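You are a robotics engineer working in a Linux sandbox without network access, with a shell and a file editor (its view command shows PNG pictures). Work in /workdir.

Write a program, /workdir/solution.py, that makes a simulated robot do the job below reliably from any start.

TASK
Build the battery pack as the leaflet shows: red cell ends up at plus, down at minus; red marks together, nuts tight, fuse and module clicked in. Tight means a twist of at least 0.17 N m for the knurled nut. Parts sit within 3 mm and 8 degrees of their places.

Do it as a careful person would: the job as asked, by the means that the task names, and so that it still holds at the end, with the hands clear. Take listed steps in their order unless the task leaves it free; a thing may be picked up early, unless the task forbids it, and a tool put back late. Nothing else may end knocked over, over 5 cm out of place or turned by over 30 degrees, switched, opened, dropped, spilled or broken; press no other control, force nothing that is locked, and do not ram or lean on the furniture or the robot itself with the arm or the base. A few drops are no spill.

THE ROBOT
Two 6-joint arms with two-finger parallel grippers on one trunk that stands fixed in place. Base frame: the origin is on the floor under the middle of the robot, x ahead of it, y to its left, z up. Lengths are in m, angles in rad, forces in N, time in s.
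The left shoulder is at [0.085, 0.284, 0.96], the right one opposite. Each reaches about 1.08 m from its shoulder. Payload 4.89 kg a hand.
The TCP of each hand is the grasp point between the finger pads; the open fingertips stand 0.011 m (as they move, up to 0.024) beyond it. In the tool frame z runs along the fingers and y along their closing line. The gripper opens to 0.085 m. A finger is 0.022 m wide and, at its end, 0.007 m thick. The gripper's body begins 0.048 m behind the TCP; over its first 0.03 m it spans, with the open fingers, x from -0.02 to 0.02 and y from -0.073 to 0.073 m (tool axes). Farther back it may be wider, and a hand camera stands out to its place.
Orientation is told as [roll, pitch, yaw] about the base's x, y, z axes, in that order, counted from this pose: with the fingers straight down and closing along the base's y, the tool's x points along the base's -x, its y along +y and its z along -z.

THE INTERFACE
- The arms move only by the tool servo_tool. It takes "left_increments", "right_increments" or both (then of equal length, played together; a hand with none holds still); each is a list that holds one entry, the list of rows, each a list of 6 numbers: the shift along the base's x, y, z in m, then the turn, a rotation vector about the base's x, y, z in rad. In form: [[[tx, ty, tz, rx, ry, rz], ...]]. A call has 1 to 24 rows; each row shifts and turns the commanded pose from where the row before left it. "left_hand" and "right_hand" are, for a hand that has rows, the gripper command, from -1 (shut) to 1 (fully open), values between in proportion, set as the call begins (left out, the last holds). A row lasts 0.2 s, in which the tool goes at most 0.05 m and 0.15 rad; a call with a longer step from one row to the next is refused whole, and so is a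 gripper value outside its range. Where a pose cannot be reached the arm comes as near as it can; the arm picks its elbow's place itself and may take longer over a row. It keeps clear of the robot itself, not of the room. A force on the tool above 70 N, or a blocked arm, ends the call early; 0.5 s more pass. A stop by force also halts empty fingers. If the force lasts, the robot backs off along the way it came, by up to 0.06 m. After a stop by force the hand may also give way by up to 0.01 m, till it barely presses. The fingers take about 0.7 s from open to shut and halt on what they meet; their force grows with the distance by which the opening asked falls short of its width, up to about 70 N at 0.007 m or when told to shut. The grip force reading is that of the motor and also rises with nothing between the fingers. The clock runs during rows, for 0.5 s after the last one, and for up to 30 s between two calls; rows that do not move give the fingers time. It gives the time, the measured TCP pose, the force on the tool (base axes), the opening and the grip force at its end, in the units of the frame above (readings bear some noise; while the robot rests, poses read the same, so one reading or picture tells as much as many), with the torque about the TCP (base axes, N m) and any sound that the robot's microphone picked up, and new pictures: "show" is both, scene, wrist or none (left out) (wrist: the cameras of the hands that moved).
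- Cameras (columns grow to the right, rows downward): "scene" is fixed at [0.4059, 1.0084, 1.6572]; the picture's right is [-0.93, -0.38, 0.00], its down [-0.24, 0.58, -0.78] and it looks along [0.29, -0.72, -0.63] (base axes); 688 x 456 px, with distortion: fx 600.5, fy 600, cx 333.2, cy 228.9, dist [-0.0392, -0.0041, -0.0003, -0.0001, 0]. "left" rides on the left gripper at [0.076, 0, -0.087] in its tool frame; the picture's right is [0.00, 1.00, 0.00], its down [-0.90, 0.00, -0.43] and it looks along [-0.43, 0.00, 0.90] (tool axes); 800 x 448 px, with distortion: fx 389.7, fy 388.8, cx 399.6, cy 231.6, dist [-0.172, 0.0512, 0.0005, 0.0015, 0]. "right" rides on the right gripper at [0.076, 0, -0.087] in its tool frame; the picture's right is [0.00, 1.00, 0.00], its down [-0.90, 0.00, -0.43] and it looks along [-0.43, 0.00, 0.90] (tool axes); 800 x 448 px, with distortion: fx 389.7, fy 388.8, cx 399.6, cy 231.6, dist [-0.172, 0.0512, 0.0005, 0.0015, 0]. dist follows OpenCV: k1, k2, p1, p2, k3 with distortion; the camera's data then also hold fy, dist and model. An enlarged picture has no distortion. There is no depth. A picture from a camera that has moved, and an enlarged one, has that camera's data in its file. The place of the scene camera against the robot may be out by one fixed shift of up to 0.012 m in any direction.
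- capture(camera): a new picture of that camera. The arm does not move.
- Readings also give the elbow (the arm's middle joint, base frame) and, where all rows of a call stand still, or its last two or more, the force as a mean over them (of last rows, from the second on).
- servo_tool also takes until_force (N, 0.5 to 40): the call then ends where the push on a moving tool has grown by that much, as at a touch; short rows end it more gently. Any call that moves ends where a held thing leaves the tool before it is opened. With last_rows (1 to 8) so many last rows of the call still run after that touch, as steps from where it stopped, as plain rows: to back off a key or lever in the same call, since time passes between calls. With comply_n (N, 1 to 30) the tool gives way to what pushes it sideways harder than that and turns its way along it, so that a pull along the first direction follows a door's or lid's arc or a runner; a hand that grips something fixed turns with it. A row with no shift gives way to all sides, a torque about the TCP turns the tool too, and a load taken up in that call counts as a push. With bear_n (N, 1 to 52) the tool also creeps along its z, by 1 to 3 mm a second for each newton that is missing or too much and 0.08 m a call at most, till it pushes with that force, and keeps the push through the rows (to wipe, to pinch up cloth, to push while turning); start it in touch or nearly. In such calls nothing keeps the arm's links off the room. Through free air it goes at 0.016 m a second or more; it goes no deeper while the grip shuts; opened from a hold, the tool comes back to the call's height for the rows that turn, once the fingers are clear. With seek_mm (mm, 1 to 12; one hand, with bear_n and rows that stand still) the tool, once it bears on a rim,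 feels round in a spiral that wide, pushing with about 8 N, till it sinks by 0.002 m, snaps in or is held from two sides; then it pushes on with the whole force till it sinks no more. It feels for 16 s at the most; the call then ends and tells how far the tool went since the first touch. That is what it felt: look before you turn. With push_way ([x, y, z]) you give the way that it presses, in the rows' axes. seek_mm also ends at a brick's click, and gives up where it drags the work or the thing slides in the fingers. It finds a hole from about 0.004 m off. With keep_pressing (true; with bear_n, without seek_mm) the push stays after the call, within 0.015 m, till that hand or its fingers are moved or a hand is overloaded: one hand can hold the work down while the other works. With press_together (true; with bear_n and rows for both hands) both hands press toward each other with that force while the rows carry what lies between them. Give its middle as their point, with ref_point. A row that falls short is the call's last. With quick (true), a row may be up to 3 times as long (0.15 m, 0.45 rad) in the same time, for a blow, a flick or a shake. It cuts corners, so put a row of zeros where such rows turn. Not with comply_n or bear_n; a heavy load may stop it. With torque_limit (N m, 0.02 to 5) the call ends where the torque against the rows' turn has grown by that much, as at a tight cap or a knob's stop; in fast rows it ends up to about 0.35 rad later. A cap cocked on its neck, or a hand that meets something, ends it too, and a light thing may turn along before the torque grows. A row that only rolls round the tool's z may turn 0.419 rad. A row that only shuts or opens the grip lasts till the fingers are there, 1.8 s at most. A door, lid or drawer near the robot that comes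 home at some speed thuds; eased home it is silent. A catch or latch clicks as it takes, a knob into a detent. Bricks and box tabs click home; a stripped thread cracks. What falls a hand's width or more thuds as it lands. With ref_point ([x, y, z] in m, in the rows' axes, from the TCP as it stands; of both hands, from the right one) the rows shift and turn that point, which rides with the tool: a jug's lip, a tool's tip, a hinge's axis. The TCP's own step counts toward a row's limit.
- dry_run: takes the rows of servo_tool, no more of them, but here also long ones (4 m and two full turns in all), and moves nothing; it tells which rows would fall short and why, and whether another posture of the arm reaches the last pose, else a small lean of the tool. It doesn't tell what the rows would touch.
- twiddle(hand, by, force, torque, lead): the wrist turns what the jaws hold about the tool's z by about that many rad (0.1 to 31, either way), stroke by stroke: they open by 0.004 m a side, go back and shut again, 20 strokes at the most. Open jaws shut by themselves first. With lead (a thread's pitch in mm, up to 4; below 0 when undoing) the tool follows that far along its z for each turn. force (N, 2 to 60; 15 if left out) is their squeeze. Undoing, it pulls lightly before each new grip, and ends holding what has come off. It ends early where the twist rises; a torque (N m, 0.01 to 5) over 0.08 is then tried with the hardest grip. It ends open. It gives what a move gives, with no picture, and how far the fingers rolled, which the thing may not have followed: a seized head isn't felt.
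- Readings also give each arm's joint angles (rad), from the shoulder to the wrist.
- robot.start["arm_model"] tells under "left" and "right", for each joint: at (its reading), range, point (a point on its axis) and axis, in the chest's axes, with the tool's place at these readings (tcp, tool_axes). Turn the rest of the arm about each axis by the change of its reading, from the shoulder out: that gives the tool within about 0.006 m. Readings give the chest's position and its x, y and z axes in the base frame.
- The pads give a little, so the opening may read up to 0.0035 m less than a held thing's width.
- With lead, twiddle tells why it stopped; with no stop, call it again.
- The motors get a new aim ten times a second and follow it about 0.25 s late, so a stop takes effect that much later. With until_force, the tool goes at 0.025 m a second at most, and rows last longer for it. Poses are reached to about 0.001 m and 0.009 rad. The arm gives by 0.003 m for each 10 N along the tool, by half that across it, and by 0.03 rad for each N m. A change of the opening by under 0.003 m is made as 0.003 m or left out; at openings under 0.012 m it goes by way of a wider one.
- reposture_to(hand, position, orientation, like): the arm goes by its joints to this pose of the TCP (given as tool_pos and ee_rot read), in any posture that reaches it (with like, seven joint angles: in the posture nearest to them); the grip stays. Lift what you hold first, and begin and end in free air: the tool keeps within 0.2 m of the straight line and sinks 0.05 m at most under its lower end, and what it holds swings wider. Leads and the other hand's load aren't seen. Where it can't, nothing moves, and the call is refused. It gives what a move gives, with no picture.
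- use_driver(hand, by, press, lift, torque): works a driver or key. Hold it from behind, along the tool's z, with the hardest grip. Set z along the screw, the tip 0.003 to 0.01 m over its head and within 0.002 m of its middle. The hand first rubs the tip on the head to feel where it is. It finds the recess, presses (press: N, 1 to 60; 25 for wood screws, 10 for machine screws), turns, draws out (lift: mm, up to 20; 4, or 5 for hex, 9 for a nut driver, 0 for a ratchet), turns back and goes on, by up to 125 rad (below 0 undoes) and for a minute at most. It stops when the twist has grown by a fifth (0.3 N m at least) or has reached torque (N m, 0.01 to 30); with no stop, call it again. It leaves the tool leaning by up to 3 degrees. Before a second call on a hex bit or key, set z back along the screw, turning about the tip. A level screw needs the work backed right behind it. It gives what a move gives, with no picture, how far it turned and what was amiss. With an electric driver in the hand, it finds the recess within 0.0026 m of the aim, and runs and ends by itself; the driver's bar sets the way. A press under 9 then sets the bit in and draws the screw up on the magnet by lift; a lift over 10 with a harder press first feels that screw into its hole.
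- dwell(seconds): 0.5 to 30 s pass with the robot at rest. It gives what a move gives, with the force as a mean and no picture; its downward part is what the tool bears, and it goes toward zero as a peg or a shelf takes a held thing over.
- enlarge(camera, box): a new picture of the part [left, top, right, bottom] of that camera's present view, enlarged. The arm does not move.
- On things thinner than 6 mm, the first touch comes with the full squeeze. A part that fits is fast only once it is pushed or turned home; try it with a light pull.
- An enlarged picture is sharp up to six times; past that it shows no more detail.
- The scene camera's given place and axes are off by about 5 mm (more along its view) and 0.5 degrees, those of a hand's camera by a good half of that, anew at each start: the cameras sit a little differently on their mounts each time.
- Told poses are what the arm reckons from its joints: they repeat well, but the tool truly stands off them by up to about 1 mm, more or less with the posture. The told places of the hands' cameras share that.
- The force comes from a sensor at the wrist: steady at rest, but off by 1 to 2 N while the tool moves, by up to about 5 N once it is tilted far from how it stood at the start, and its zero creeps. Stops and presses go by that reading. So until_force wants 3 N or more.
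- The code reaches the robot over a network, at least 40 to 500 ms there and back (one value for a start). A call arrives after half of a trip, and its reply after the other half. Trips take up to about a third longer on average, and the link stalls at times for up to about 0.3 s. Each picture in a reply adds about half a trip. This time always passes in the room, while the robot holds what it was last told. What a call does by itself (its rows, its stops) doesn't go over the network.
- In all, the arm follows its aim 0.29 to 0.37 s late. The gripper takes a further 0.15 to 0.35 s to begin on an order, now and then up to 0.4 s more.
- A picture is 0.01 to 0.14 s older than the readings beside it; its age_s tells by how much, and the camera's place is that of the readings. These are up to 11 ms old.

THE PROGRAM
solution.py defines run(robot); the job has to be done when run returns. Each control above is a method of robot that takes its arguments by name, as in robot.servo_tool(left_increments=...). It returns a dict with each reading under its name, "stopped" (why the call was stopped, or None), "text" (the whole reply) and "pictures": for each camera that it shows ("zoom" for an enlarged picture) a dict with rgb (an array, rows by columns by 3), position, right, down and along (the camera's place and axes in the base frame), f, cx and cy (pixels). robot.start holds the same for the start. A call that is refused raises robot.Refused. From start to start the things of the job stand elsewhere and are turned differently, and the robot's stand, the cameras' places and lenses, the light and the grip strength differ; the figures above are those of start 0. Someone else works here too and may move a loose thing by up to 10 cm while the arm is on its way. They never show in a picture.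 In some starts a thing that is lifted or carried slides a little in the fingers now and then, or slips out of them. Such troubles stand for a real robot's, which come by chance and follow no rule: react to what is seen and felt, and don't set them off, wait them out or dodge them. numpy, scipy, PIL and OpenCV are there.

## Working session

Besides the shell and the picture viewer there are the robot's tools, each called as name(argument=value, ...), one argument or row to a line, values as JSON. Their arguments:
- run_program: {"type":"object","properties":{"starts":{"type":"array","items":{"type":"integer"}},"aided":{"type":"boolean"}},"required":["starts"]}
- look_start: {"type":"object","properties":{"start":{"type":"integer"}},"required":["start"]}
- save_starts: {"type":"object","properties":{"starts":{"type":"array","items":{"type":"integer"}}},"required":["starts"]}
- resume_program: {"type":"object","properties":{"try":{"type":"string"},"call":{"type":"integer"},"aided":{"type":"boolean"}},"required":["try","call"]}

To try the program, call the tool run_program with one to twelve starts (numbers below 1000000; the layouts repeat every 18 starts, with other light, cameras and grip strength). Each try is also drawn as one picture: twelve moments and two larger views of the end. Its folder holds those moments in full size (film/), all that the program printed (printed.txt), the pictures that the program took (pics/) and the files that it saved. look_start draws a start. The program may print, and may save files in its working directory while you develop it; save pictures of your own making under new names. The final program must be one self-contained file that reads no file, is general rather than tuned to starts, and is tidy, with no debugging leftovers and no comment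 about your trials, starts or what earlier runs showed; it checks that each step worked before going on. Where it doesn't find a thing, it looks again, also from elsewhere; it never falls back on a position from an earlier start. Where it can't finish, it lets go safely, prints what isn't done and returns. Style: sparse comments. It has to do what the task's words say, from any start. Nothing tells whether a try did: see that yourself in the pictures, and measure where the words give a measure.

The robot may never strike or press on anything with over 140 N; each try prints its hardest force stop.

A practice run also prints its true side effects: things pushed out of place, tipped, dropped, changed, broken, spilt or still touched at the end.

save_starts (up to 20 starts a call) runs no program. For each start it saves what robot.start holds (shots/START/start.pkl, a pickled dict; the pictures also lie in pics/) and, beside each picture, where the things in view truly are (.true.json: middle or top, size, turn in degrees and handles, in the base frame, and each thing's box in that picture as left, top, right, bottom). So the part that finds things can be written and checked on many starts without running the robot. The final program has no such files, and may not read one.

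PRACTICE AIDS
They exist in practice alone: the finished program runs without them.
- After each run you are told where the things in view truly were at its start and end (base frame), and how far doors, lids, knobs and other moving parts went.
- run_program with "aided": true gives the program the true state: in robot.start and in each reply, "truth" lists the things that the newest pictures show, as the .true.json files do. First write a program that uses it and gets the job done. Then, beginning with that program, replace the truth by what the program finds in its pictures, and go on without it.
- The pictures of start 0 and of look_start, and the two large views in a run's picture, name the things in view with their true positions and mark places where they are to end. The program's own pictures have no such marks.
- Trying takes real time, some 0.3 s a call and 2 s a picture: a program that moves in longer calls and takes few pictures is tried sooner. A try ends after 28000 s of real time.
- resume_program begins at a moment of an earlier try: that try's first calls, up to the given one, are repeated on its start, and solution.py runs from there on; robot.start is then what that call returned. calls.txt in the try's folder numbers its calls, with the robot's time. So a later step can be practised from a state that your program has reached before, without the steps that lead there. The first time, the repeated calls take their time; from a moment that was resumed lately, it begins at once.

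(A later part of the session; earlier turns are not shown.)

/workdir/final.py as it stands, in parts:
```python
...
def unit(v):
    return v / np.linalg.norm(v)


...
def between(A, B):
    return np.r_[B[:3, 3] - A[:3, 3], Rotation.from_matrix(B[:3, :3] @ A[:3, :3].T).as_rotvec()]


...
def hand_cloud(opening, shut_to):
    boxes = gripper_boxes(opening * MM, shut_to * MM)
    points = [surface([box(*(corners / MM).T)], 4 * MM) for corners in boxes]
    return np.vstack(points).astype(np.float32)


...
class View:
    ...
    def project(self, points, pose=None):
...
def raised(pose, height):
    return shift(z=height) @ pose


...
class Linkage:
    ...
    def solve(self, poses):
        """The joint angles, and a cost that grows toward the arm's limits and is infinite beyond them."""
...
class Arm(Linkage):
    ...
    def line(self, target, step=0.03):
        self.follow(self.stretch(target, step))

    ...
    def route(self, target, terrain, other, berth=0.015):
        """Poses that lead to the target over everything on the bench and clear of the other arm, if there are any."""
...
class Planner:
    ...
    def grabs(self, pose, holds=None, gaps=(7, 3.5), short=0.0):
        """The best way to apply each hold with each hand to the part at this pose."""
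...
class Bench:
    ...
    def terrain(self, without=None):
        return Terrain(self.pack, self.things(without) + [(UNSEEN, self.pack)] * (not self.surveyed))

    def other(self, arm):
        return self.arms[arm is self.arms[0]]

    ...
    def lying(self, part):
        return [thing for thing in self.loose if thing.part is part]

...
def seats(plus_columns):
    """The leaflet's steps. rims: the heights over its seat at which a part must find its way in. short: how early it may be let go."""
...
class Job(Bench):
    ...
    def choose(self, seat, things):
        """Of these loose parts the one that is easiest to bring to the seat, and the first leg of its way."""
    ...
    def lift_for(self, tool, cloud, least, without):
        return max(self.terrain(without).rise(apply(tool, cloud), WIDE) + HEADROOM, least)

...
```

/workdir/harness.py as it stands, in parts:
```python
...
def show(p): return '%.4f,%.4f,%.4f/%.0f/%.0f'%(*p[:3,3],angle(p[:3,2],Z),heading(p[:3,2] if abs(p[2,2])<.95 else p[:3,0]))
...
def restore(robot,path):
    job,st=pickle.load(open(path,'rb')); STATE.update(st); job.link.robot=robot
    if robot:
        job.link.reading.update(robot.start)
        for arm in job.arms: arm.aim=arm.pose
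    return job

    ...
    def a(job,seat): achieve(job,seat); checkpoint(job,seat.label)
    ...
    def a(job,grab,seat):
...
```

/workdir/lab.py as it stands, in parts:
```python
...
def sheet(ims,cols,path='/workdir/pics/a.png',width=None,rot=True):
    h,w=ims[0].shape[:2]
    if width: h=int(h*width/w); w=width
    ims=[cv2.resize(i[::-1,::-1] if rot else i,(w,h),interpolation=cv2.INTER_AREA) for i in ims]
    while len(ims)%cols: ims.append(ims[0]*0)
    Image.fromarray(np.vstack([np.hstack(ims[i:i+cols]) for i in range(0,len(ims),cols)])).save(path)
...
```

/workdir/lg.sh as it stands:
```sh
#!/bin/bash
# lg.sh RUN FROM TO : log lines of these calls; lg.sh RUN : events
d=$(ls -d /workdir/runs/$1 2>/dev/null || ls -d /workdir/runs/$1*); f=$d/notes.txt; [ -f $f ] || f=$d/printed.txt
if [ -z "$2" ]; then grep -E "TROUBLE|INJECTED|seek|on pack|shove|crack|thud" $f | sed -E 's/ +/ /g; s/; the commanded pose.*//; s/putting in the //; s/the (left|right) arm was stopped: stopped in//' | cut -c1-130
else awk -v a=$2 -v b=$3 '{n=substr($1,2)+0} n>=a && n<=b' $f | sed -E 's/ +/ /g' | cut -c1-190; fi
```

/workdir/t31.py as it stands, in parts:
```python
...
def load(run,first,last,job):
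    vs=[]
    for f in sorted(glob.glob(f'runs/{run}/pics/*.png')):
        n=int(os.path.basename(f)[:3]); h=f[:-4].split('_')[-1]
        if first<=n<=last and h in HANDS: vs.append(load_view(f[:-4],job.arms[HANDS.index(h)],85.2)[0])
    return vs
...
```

View /workdir/runs/024_start32/film.png

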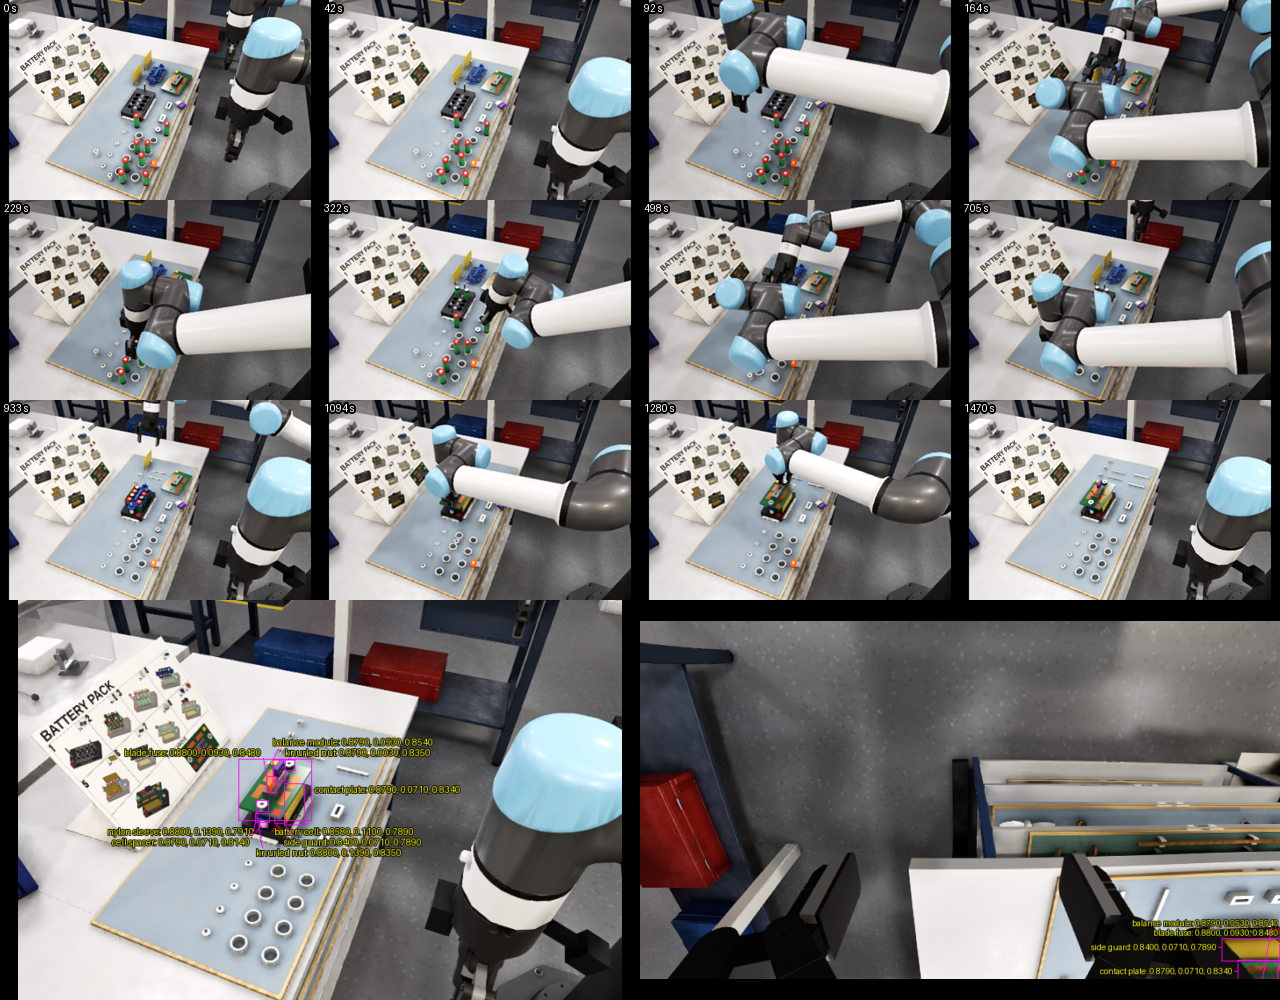

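```bash
cd /workdir && python3 -c "
from lab import *
ims=[]
for s in range(18):
    p=pickle.load(open(f'shots/{s}/start.pkl','rb'))['pictures']['scene']; im=np.ascontiguousarray(p['rgb']).copy(); v=View(p)
    H={0:(.83,.02),7:(.83,.02),2:(.78,-.13),4:(.78,.02),14:(.88,.07),16:(.88,.07),17:(.78,-.08)}.get(s,(.83,.07) if s in(3,6,13,15) else (.78,-.03))
    for y,c in ((-.6,(255,0,0)),(-.7,(0,200,0))):
        pts=v.project(np.array([[H[0]-.195,H[1]+y,.74],[H[0]+.215,H[1]+y,.74]])).astype(int); cv2.line(im,tuple(pts[0]),tuple(pts[1]),c,2)
    cv2.putText(im,str(s),(10,40),0,1.2,(255,0,255),3); ims.append(im[:260])
sheet(ims,3,width=520,rot=False)"
```

```text
(no output)
```

View /workdir/pics/a.png

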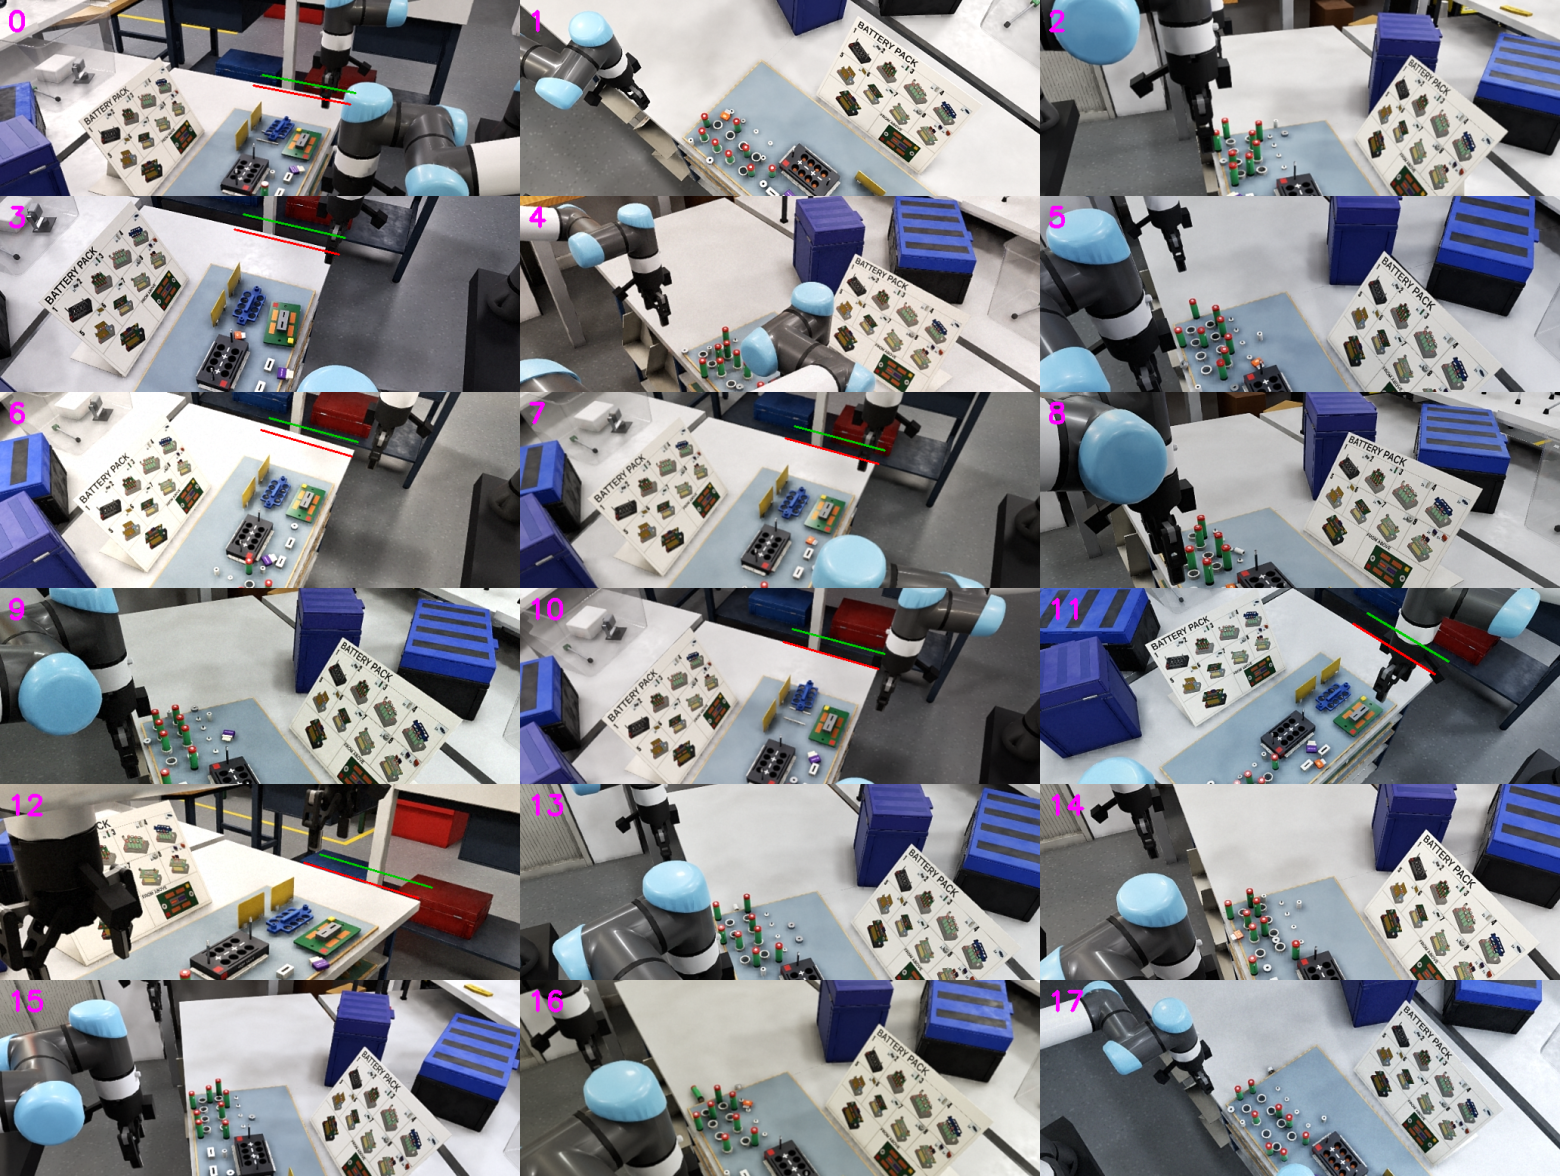

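```bash
cd /workdir && python3 -c "
from lab import *
k=688/520
obs={0:((301,40),(.83,.02)),12:((378,850-784),(.78,-.03)),3:((283,210-196),(.83,.07)),11:((1400-1040,600-588),(.78,-.03)),7:((817-520,420-392),(.83,.02))}
A=[];b=[]
for s,(px,H) in obs.items():
    v=View(pickle.load(open(f'shots/{s}/start.pkl','rb'))['pictures']['scene']); r=v.ray(np.array(px)*k)[:2]; n=unit(np.array([-r[1],r[0]])); e=v.eye[:2]-H; A.append(n); b.append(n@e); print(s,e,unit(r))
print(np.linalg.lstsq(np.array(A),np.array(b),rcond=None)[:2])
A=A[:3]+A[4:];b=b[:3]+b[4:]; print(np.linalg.lstsq(np.array(A),np.array(b),rcond=None)[:2])"
```

```text
0 [-0.4241  0.9884] [ 0.2711 -0.9626]
12 [-0.5925  0.6284] [ 0.4076 -0.9132]
3 [-0.2605  0.5079] [ 0.2533 -0.9674]
11 [-0.4408  0.4183] [ 0.4267 -0.9044]
7 [-0.2973  0.5991] [ 0.3024 -0.9532]
(array([ 0.0932, -0.7882]), array([0.0061]))
(array([ 0.1628, -1.0278]), array([0.0038]))
```

```bash
cd /workdir && ./lg.sh 024_start34 556 700 | cut -c1-260; sed -n 612,622p runs/024_start34/calls.txt; cat runs/024_start34/printed.txt | tail -20 | cut -c1-600
```

```text
[556 1525s] pack 0.88 [-0.8 0.5 0. 0.1 0. -3. ]
[556 1525s] seated 0.70 0.70 [ 0. -0. -0. -0.3 -0.1 -0. ]
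[556 1525s] CHECKPOINT nut at y -68
[556 1525s] plan fuse 0.8784,0.3582,0.7548/90/51 18.77 ((left 65 43 0.00) (left 65 43 0.00)) 0.7890,0.1693,0.7542/90/90
[558 1533s] confirm fuse 0.92 [ -0.6 0.2 0. 0.5 0.9 -24. ]
[561 1542s] closed 20.80 0.1 [-0.6 -0.5 0.3]
[561 1542s] TROUBLE putting in the fuse the fingers missed the fuse
[584 1582s] survey ((fuse 0.9357,0.3378,0.7542/90/64) (module 0.8762,-0.2825,0.7556/90/111))
[584 1582s] plan fuse 0.9357,0.3378,0.7542/90/64 13.20 ((left 90 43 0.00) (left 90 43 0.00)) 0.7592,-0.0507,0.7542/90/90
[586 1592s] confirm fuse 0.89 [-0.2 0.2 -0. 2.5 -0.6 -2.9]
[589 1601s] closed 28.80 42.8 [-0.2 -0.9 -0.2]
[593 1611s] regard 0.86 [-0.4 1. 0. 0.5 1.5 -0.1]
[595 1617s] set down [-0. -0. -0. -1.1 3.6 4. ]
[598 1621s] confirm fuse 0.90 [-0.6 -0.1 0. -0.2 -0.2 -1. ]
[598 1621s] plan fuse 0.7586,-0.0509,0.7542/90/90 1.24 ((left 30 43 0.00) (left 30 35 1.60)) False
[600 1626s] confirm fuse 0.88 [ 0.2 -0.3 0. 1.9 0. 1. ]
[603 1635s] closed 28.80 42.6 [-0.2 -1.7 3.3]
[606 1644s] regard 0.81 [-0.3 0. 0.1 -0.4 -1.2 0.2]
[606 1644s] pack 0.85 [-0.5 0.8 0.1 0.2 -0. -1.9]
[608 1648s] regard 0.67 [ 0.1 0.5 0.3 0.5 -2.4 -0.2]
[608 1648s] pack 0.80 [-0.5 0.9 0. 0.3 0. -3. ]
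[610 1653s] aligned [ 0.2 -0.3 -0.1 5.5 -4.6 0.2]
[611 1655s] sunk 7.50 [ 0.5 0.3 9.2 -5.5 -0.4 -0.2] [ 0.1 -1.1 3.3] [ 1.8 -2.6 1.1]
[612 1659s] SOUND {'heard': 'snap'}
[612 1659s] bear 50 [ -0.7 -0.3 -9.4 -6. -39. -1.6] [-3.6 -0.7 49.9] snap 
[613 1662s] bear 4 [ 1.3 0. 0.5 4.1 46. 7.5] [ 2.3 -2.2 5. ] None 
[613 1662s] plugged [ -0.2 -0. -0.2 -11.5 -39.4 -1.9] snap
[616 1666s] pack 0.79 [-0.5 0.7 0.1 0.1 -0. -1.3]
[616 1666s] seated 0.94 0.53 [-0. -0.1 0.6 2.4 0.7 0.5]
[616 1666s] CHECKPOINT fuse
[616 1666s] plan module 0.8762,-0.2825,0.7556/90/111 1.59 ((right 30 48 0.00) (right 30 40 4.90)) False
[618 1677s] TROUBLE putting in the module the right arm fell short
[640 1720s] survey ((module 0.8764,-0.2826,0.7554/90/112))
[640 1720s] plan module 0.8764,-0.2826,0.7554/90/112 1.58 ((right 30 48 0.00) (right 30 40 4.90)) False
[642 1728s] confirm module 0.84 [-0.5 -0.3 -0. 1.5 1. 7.7]
[645 1737s] closed 34.00 43.1 [-1. 3.4 1.4]
[648 1745s] regard 0.61 [-0.8 -0.9 -0.3 0.4 4.6 -0.2]
[648 1745s] pack 0.88 [-0.3 -0. -0. 0.1 0. -1.7]
[652 1753s] regard 0.60 [ 0.1 0. 0.3 -0.5 -0.6 0.2]
[652 1753s] pack 0.86 [-0.1 0.1 -0. 0.2 0.1 -2.4]
[654 1758s] aligned [ 0. 0.3 0.2 -1.5 -3.4 -4.1]
[655 1760s] sunk 7.50 [ 0.3 -0.2 9. 1.5 2.4 3.1] [-0.1 -0.5 2.8] [-0.2 -0.6 0.3]
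[656 1764s] SOUND {'heard': 'snap'}
[656 1764s] bear 50 [ 0. 0.3 -12.7 4.4 -74. -3. ] [ 0.4 -0.7 49.1] snap 
[657 1767s] bear 4 [ 1.5 0.1 1.1 -2.2 50. 5.4] [3.3 0. 4.6] None 
[657 1767s] plugged [ 0.1 0.2 -4.6 5.1 -72.6 -1.1] snap
[660 1771s] pack 0.88 [-0.2 0.1 -0. 0.1 0. -1.6]
[660 1771s] seated 0.87 0.77 [-0. 0.1 0.6 -2.9 0.4 -0. ]
[660 1771s] CHECKPOINT module
[662 1780s] REAL {'servo_tool': [500, 1780, 1780], 'capture': [150, 395, 0], 'enlarge': [12, 10, 0]} cpu 202
612 1658.6 s servo_tool
613 1662.2 s servo_tool
614 1664.4 s servo_tool
615 1666.4 s servo_tool
616 1667.0 s capture
617 1672.3 s servo_tool
618 1677.3 s servo_tool
619 1682.4 s servo_tool
620 1686.3 s servo_tool
621 1686.8 s capture
622 1689.2 s servo_tool
While putting in the guard at x 40: the guard does not sit in its place.
While putting in the guard at x -40: the guard is not where it was.
While putting in the fuse: the fingers missed the fuse.
While putting in the module: the right arm fell short.
The battery pack is built.
```

```bash
cd /workdir && cat > t36.py <<'E'
from lab import *
job=restore(None,'runs/024_start34/ck616.pkl')
seat=seats(job.plus_columns)[len(job.built)]
leg,th,pl=job.choose(seat,job.lying(MODULE)); g=leg.grabs[0]; a=g.arm
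pose=th.pose@g.twin; tool=raised(pose@g.hold.pose,job.lift_for(pose@g.hold.pose,hand_cloud(OPEN,34),HOVER,th))
print(a.joints,show(a.pose),'aim',between(a.aim,a.pose)/MM); print(a.solve(tool))
r=a.route(tool,job.terrain(),job.other(a)); print(len(r)); print(a.solve(r)[0][::3])
E
python3 t36.py; python3 - <<'E'
import json,glob
for f in sorted(glob.glob('/workdir/runs/024_start34/pics/*_right.json'))[-12:]:
    j=json.load(open(f)); print(f[-15:],j.get('position'))
E
```

```text
[-0.419 -0.182  2.028  1.848  1.569 -0.415] 0.4803,-0.4599,1.0297/180/180 aim [ 0.3435  0.1556 -0.1932 -0.3031 -2.0991 -2.1009]
(array([ 0.3039,  1.0983,  1.0632,  2.2822,  2.6148, -1.7129]), array(0.2433))
/634_right.json [0.6734, -0.0713, 1.0823]
/636_right.json [0.7778, -0.0735, 1.0829]
/638_right.json [0.7837, -0.2518, 1.0829]
/640_right.json [0.6732, -0.2517, 1.0828]
/692_right.json [0.7038, -0.0128, 1.0833]
/694_right.json [0.7598, -0.0394, 1.0829]
/696_right.json [0.8136, -0.1922, 1.0832]
/698_right.json [0.7036, -0.1925, 1.0829]
/700_right.json [0.8487, -0.2168, 0.9374]
/706_right.json [0.7543, 0.0483, 0.9732]
/710_right.json [0.7524, 0.0495, 0.9321]
/718_right.json [0.7536, 0.0499, 0.9508]Traceback (most recent call last):
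  File "/workdir/t36.py", line 7, in <module>
    r=a.route(tool,job.terrain(),job.other(a)); print(len(r)); print(a.solve(r)[0][::3])
                                                      ~~~^^^
TypeError: object of type 'NoneType' has no len()
```

```bash
cd /workdir && cat >> t36.py <<'E'
E
sed -i 's/^r=a.route.*/o=job.other(a); P=pointing((.48,.46,1.03)); job.link.reading["left_tool_pos"]=P[:3,3]; job.link.reading["left_ee_rot"]=[0,0,0]; job.link.reading["left_joint angles"]=np.insert(o.solve(P)[0],2,0)\nr=a.route(tool,job.terrain(),o); print(len(r)); print(a.solve(r)[0][::2]); print(r[::2,:3,3])/' t36.py; python3 t36.py; ls runs/024_start34/pics | sed -n '280,330p' | grep json | tr '\n' ' '
```

```text
[-0.419 -0.182  2.028  1.848  1.569 -0.415] 0.4803,-0.4599,1.0297/180/180 aim [ 0.3435  0.1556 -0.1932 -0.3031 -2.0991 -2.1009]
(array([ 0.3039,  1.0983,  1.0632,  2.2822,  2.6148, -1.7129]), array(0.2433))
21
[[-0.4186 -0.1965  1.9617  1.7676  1.5693 -0.4151]
 [-0.3758 -0.1389  1.8463  1.7171  1.6311 -0.4916]
 [-0.2908  0.0052  1.7482  1.777   1.754  -0.6442]
 [-0.2058  0.1493  1.65    1.8368  1.877  -0.7969]
 [-0.1209  0.2935  1.5519  1.8967  2.     -0.9496]
 [-0.0359  0.4376  1.4537  1.9565  2.1229 -1.1022]
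 [ 0.049   0.5817  1.3555  2.0164  2.2459 -1.2549]
 [ 0.134   0.7259  1.2574  2.0762  2.3689 -1.4076]
 [ 0.2189  0.87    1.1592  2.1361  2.4918 -1.5602]
 [ 0.3039  1.0141  1.0611  2.196   2.6148 -1.7129]
 [ 0.3039  1.0983  1.0632  2.2822  2.6148 -1.7129]]
[[ 0.4813 -0.4604  1.0596]
 [ 0.5047 -0.4671  1.0873]
 [ 0.5576 -0.475   1.0786]
 [ 0.6136 -0.4731  1.0649]
 [ 0.6702 -0.4604  1.0462]
 [ 0.7244 -0.4365  1.0227]
 [ 0.7733 -0.4019  0.9945]
 [ 0.8142 -0.3576  0.9621]
 [ 0.8445 -0.3051  0.926 ]
 [ 0.8622 -0.2467  0.8867]
 [ 0.8622 -0.2467  0.8267]]
634_right.json 636_right.json 638_right.json 640_right.json 642_left.json 650_left.json 655_left.json 657_left.json 663_left.json 665_left.json 673_left.json 679_left.json 681_left.json 683_left.json 685_left.json 687_left.json 689_left.json 692_right.json 694_right.json 696_right.json 698_right.json 700_right.json 706_right.json 710_right.json 718_right.json 
```

```bash
cd /workdir && for r in runs/023_* runs/024_start{29,30,31,32,34}; do f=$r/notes.txt; [ -f $f ] || f=$r/printed.txt; echo == $r; awk '/plan guard/{p=1} /CHECKPOINT guard/{p=0} p' $f | grep -E "plan|seated|sunk|seek|press|TROUBLE" | sed -E 's/ +/ /g' | cut -c1-120; done 2>/dev/null | head -120
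```

```text
== runs/023_start18
[316 624s] plan guard at x 40 0.9097,-0.1452,0.7887/1/0 1.82 ((right 30 17 0.00) (right 30 9 12.60)) False
[331 650s] sunk 12.60 [-0.4 0.5 12.8 13.6 -4.2 1.1] [1.4 3. 0.3] [ 3.5 -0.9 0.7]
[334 653s] seated 0.32 0.18 [ -0.1 -0. 1.9 1.5 -17.6 -3.2]
[338 659s] seated 0.89 0.89 [ 0.1 -0.1 -0.9 -0.8 21.3 0.6]
[341 666s] press touch [-0.1 -0.2 -0.4 -0. -3.4 -2. ] [-0.5 0. 1.1]
[343 669s] pressed [ 0.3 -0.1 -0.8 -2. -1.4 -2.3]
[344 670s] plan guard at x -40 0.9122,-0.2755,0.7840/1/-0 1.30 ((right 15 17 0.00) (right 15 9 12.60)) False
[358 695s] sunk 12.60 [ 0.5 0.5 12.6 9.9 2.4 1.8] [ 0.3 1.4 -0.3] [ 2.2 -0.7 0.2]
[361 698s] seated 0.08 0.11 [-0. 0. 26. 0. -1.2 -0.4]
[365 704s] seated 0.00 0.00 [ 0. 0. 10.8 0. 0. 0. ]
[365 704s] seated 0.78 0.76 [ 0. -0. 1.5 1.7 -0.7 0.9]
[368 712s] press touch [ 0.5 0.6 -0.1 2. 4. -0. ] [-0.5 -0.1 0.7]
[370 714s] pressed [ 0.6 0.6 -0.4 5. -7. 0. ]
== runs/023_start21
== runs/023_start24
[316 639s] plan guard at x 40 0.9112,-0.0954,0.7874/1/1 2.04 ((right 30 17 0.00) (right 30 9 12.60)) False
[331 665s] sunk 12.60 [-0.6 0.1 13.1 5.8 -3.5 -1.8] [ 0.3 1.7 -0.6] [-1.1 1. 1.2]
[334 668s] seated 0.84 0.49 [-0. -0. -1.6 -2.6 -2.9 -1.9]
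[337 677s] press touch [ 0.3 -0.1 -0.7 0. -1.7 0. ] [-0.3 0.2 2.7]
[339 680s] pressed [ 0.4 -0.1 -1. 0. -6.7 0. ]
[340 682s] plan guard at x -40 0.9112,-0.2250,0.7881/1/-0 1.40 ((right 15 17 0.00) (right 15 9 12.60)) False
[355 710s] sunk 12.60 [ 0.1 0.2 12.5 0.5 -4.8 2.3] [ 0.6 0.3 -0.9] [-0.2 0.9 0.4]
[358 713s] seated 0.38 0.47 [ 0.1 -0. -1.7 7. 9.9 -0.6]
[361 720s] press touch [ 0.4 -0.5 -1.3 2. 0. 1.2] [0.3 0.2 2.8]
[363 723s] pressed [ 0.9 -0.4 -1.8 2. -2. 1.2]
== runs/023_start35
[326 658s] plan guard at x 40 0.8603,-0.3742,0.7862/1/-0 1.18 ((right 0 17 0.00) (right 0 9 13.60)) False
[341 688s] sunk 13.60 [ 0.4 -0.1 13.4 6.1 -0.7 -3.9] [-0.1 0.2 0.5] [-0.3 0.4 0.7]
[344 692s] seated 0.98 0.81 [ 0.1 -0. -1.7 5.5 11.7 0.1]
[347 699s] press touch [ 0.4 0.3 -0.2 0. -4. 0.2] [0.9 0.4 1.6]
[349 702s] pressed [ 0.8 0.3 -0.6 0. -7. 0.2]
[350 704s] plan guard at x -40 0.8596,-0.2446,0.7879/1/0 1.12 ((right 0 17 0.00) (right 0 9 13.60)) False
[362 725s] sunk 13.60 [-0.7 0.3 14.2 1.2 -0.3 -1.7] [1.2 1.5 0.7] [0.4 0.9 0.7]
[365 728s] seated 0.53 0.58 [ 0. -0. -1.5 5.2 3.3 0.2]
[368 736s] press touch [ 0.3 0.1 -0.1 -2. -2. -1.8] [0.4 0.1 1. ]
[370 739s] pressed [ 0.4 0.2 -0.5 -2. -7. -1.8]
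== runs/024_start29
[346 798s] plan guard at x 40 0.8598,-0.3261,0.7864/1/-180 1.26 ((right 0 17 0.00) (right 0 9 13.60)) False
[361 835s] sunk 13.60 [-0.2 -0.1 13.6 -3.1 -1. 4.6] [-0.4 0. -0.2] [ 0.4 -0.6 -0.1]
[364 839s] seated 0.99 0.85 [ 0.1 -0.1 -1.9 8. 8.1 2.9]
[367 847s] press touch [ 0.2 -0.2 -0.7 0. -3. 2.2] [-0.6 -0.7 3. ]
[369 851s] pressed [ 0.9 -0.1 -1.3 1. -9. 2.2]
[370 853s] plan guard at x -40 0.8601,-0.1950,0.7857/0/-180 1.16 ((right 0 17 0.00) (right 0 9 13.60)) False
[383 880s] sunk 13.60 [ 0.1 0.8 14.1 0.4 3.8 1.2] [-0.9 2.5 -0.3] [ 2.4 -0.2 -0.2]
[386 884s] seated 0.31 0.34 [ 0. -0. -2. 4.6 0. -0. ]
[390 893s] seated 0.55 0.53 [ 0.1 -0.1 -2.2 10. 8.6 1.7]
[393 902s] press touch [ 0.3 0.6 -0.6 0. 3. 0. ] [-0.1 -0.3 0.4]
[395 906s] pressed [ 0.7 0.6 -0.8 2. -1. 0. ]
== runs/024_start30
[371 864s] plan guard at x 40 0.8605,-0.3240,0.7874/1/0 1.29 ((right 0 17 0.00) (right 0 9 13.60)) False
[385 899s] sunk 13.60 [-0. -0.8 13.8 3.8 -0.9 -1.1] [ 0.5 -2.6 0.7] [ 3.7 -0.3 0.2]
[388 903s] seated 0.86 0.74 [ 0.1 -0. -0.9 2. 16.7 2.1]
[391 911s] press touch [ 0.4 0.2 -1. -2. -0. 0.2] [ 0.1 -2.3 4.6]
[393 914s] pressed [ 0.5 0.2 -1.2 -0. -4. -1.8]
[394 916s] plan guard at x -40 0.8601,-0.1937,0.7878/1/-0 1.19 ((right 0 17 0.00) (right 0 9 13.60)) False
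[409 946s] sunk 13.60 [-0.3 -0.1 12.9 -0.8 -6.7 -3.1] [ 0.8 -2.2 1.4] [ 3.3 -0.5 0.5]
[412 950s] seated 0.97 0.82 [ 0.1 -0. -1.3 1.7 13.2 -0.8]
[415 958s] press touch [ 0.2 -0.1 -0.8 2. -0. -4.8] [ 0.1 -2.4 4.6]
[417 962s] pressed [ 0.7 -0.1 -1.1 3. -5. -4.8]
== runs/024_start31
[321 822s] plan guard at x 40 0.9106,-0.0947,0.7867/1/-180 1.94 ((right 30 17 0.00) (right 30 9 12.60)) False
[336 856s] sunk 12.60 [ 0.1 0.1 13.5 5.4 -7.4 -1.5] [ 0.6 -0.1 0.5] [1.5 0.6 0.4]
[339 860s] seated 0.32 0.34 [ 0. -0. 22. -0. 1.8 1.3]
[343 868s] seated 0.93 0.86 [ 0. -0. -1.5 -1.5 4.5 -1.5]
[346 876s] press touch [ 0.1 -0.3 -0.9 -1.9 -3.7 -2.6] [ 0.8 -1.7 2.4]
[348 880s] pressed [ 0.7 -0.3 -1.1 -1.9 -8.7 -2.6]
[349 882s] plan guard at x -40 0.9168,-0.2249,0.7842/8/-0 1.82 ((right 15 17 0.00) (right 15 9 12.60)) False
[351 886s] TROUBLE putting in the guard at x -40 the guard is not where it was
[373 928s] plan guard at x -40 0.9112,-0.2250,0.7836/1/180 1.38 ((right 15 17 0.00) (right 15 9 12.60)) False
[388 976s] sunk 12.60 [ 0.3 0.7 12.2 4.5 -1.9 -2.3] [1.4 1.3 0.1] [ 3.3 -0.8 0.4]
[391 980s] seated 0.88 0.55 [ -0.2 -0. -1.6 6.6 -25.9 -3.2]
[394 990s] press touch [ 0.1 0.2 -0.7 -0. -3. -1.8] [ 0. -2. 4.]
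[396 994s] pressed [ 0.6 0.3 -0.9 -0. -7. -1.8]
== runs/024_start32
[341 818s] plan guard at x 40 0.9627,-0.0948,0.7833/0/180 4.52 ((right 45 17 0.00) (right 45 9 12.60)) False
[356 852s] sunk 12.60 [-0.1 0.3 13. -3.6 -1. -1.7] [ 0.3 -0.2 -0.3] [0.3 0.6 0.7]
[359 856s] seated 1.00 0.95 [-0. -0. -1.1 2.7 -8.1 -4.1]
[363 872s] press touch [-0. 0.1 0.3 -2. -3.4 4.7] [1.1 0.1 0.8]
[365 876s] pressed [ 0.5 0.1 -0.1 -2. -7.4 4.7]
[388 912s] plan guard at x -40 0.9599,-0.2241,0.7873/1/1 2.76 ((right 15 17 0.00) (right 15 9 13.60)) False
[402 958s] sunk 13.60 [-0.3 0.3 13.8 1.8 -1.8 0.1] [-0.1 -0.9 -0.3] [ 1.6 -0.5 0.3]
[405 962s] seated 0.92 0.61 [ 0.1 -0. 0. -4.3 7.3 0.7]
[408 972s] press touch [ 0.4 0.2 -0.5 3. 3.6 5.4] [ 0. -1.9 3.9]
[410 976s] pressed [ 0.4 0.2 -0.8 4.9 0.6 5.7]
== runs/024_start34
[308 831s] plan guard at x 40 0.9599,-0.0958,0.7870/1/1 4.75 ((right 45 17 0.00) (right 45 9 12.60)) False
[323 867s] sunk 12.60 [ 0.2 0.3 22.2 4.2 -5.2 4.5] [ 2.5 -2.4 0.4] [2.5 2.1 2.5]
[326 889s] seek [ 3.7 1.4 2.8 3.2 30.8 9.7]
[329 894s] seated 0.65 0.32 [ 0. 0. 0.3 -2.6 0.7 0.4]
[334 912s] seated 0.27 0.27 [ 0. -0.1 -1.8 4.7 0.2 -0.1]
[334 912s] seated 0.12 0.22 [ 0. -0. -0.3 0.8 -0. -0. ]
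[334 912s] TROUBLE putting in the guard at x 40 the guard does not sit in its place
[338 921s] seated 0.24 0.29 [ 0. 0. -1.3 5.6 -0. -0.1]
[338 921s] seated 0.41 0.37 [ -0. 0. -1.5 -10.6 -0.2 -0.1]
[341 931s] press touch [-0.4 0.1 -0.3 2. -3.4 -6.7] [ 0.7 -1.1 1.8]
[343 935s] pressed [-0.4 -0. -0.7 2. -7.4 -6.7]
[369 1002s] plan guard at x -40 0.9668,-0.2255,0.7840/8/-179 2.34 ((right 15 17 0.00) (right 15 9 13.60)) False
[371 1008s] TROUBLE putting in the guard at x -40 the guard is not where it was
[397 1082s] plan guard at x -40 0.9597,-0.2252,0.7867/1/-180 3.72 ((right 15 17 0.00) (right 15 9 13.60)) False
[411 1117s] sunk 13.60 [ 0.4 0.2 13.9 5.4 1.4 5.2] [ 0.4 0.1 -0.2] [0.7 1.5 0.2]
[414 1122s] seated 0.29 0.30 [ 0.1 -0. 6. 0.1 8.9 2.2]
[418 1130s] seated 0.21 0.25 [ 0. -0. 6.5 -3.3 0. 0. ]
[418 1130s] seated 0.95 0.98 [ 0. 0.1 -2.5 -8.6 0.6 -0.7]
[421 1139s] press touch [-0.1 -0.4 0.1 -0. 1.6 2. ] [0. 0.6 4.6]
[423 1143s] pressed [ 0.5 -0.2 -0.2 2. -1.4 0.3]
```

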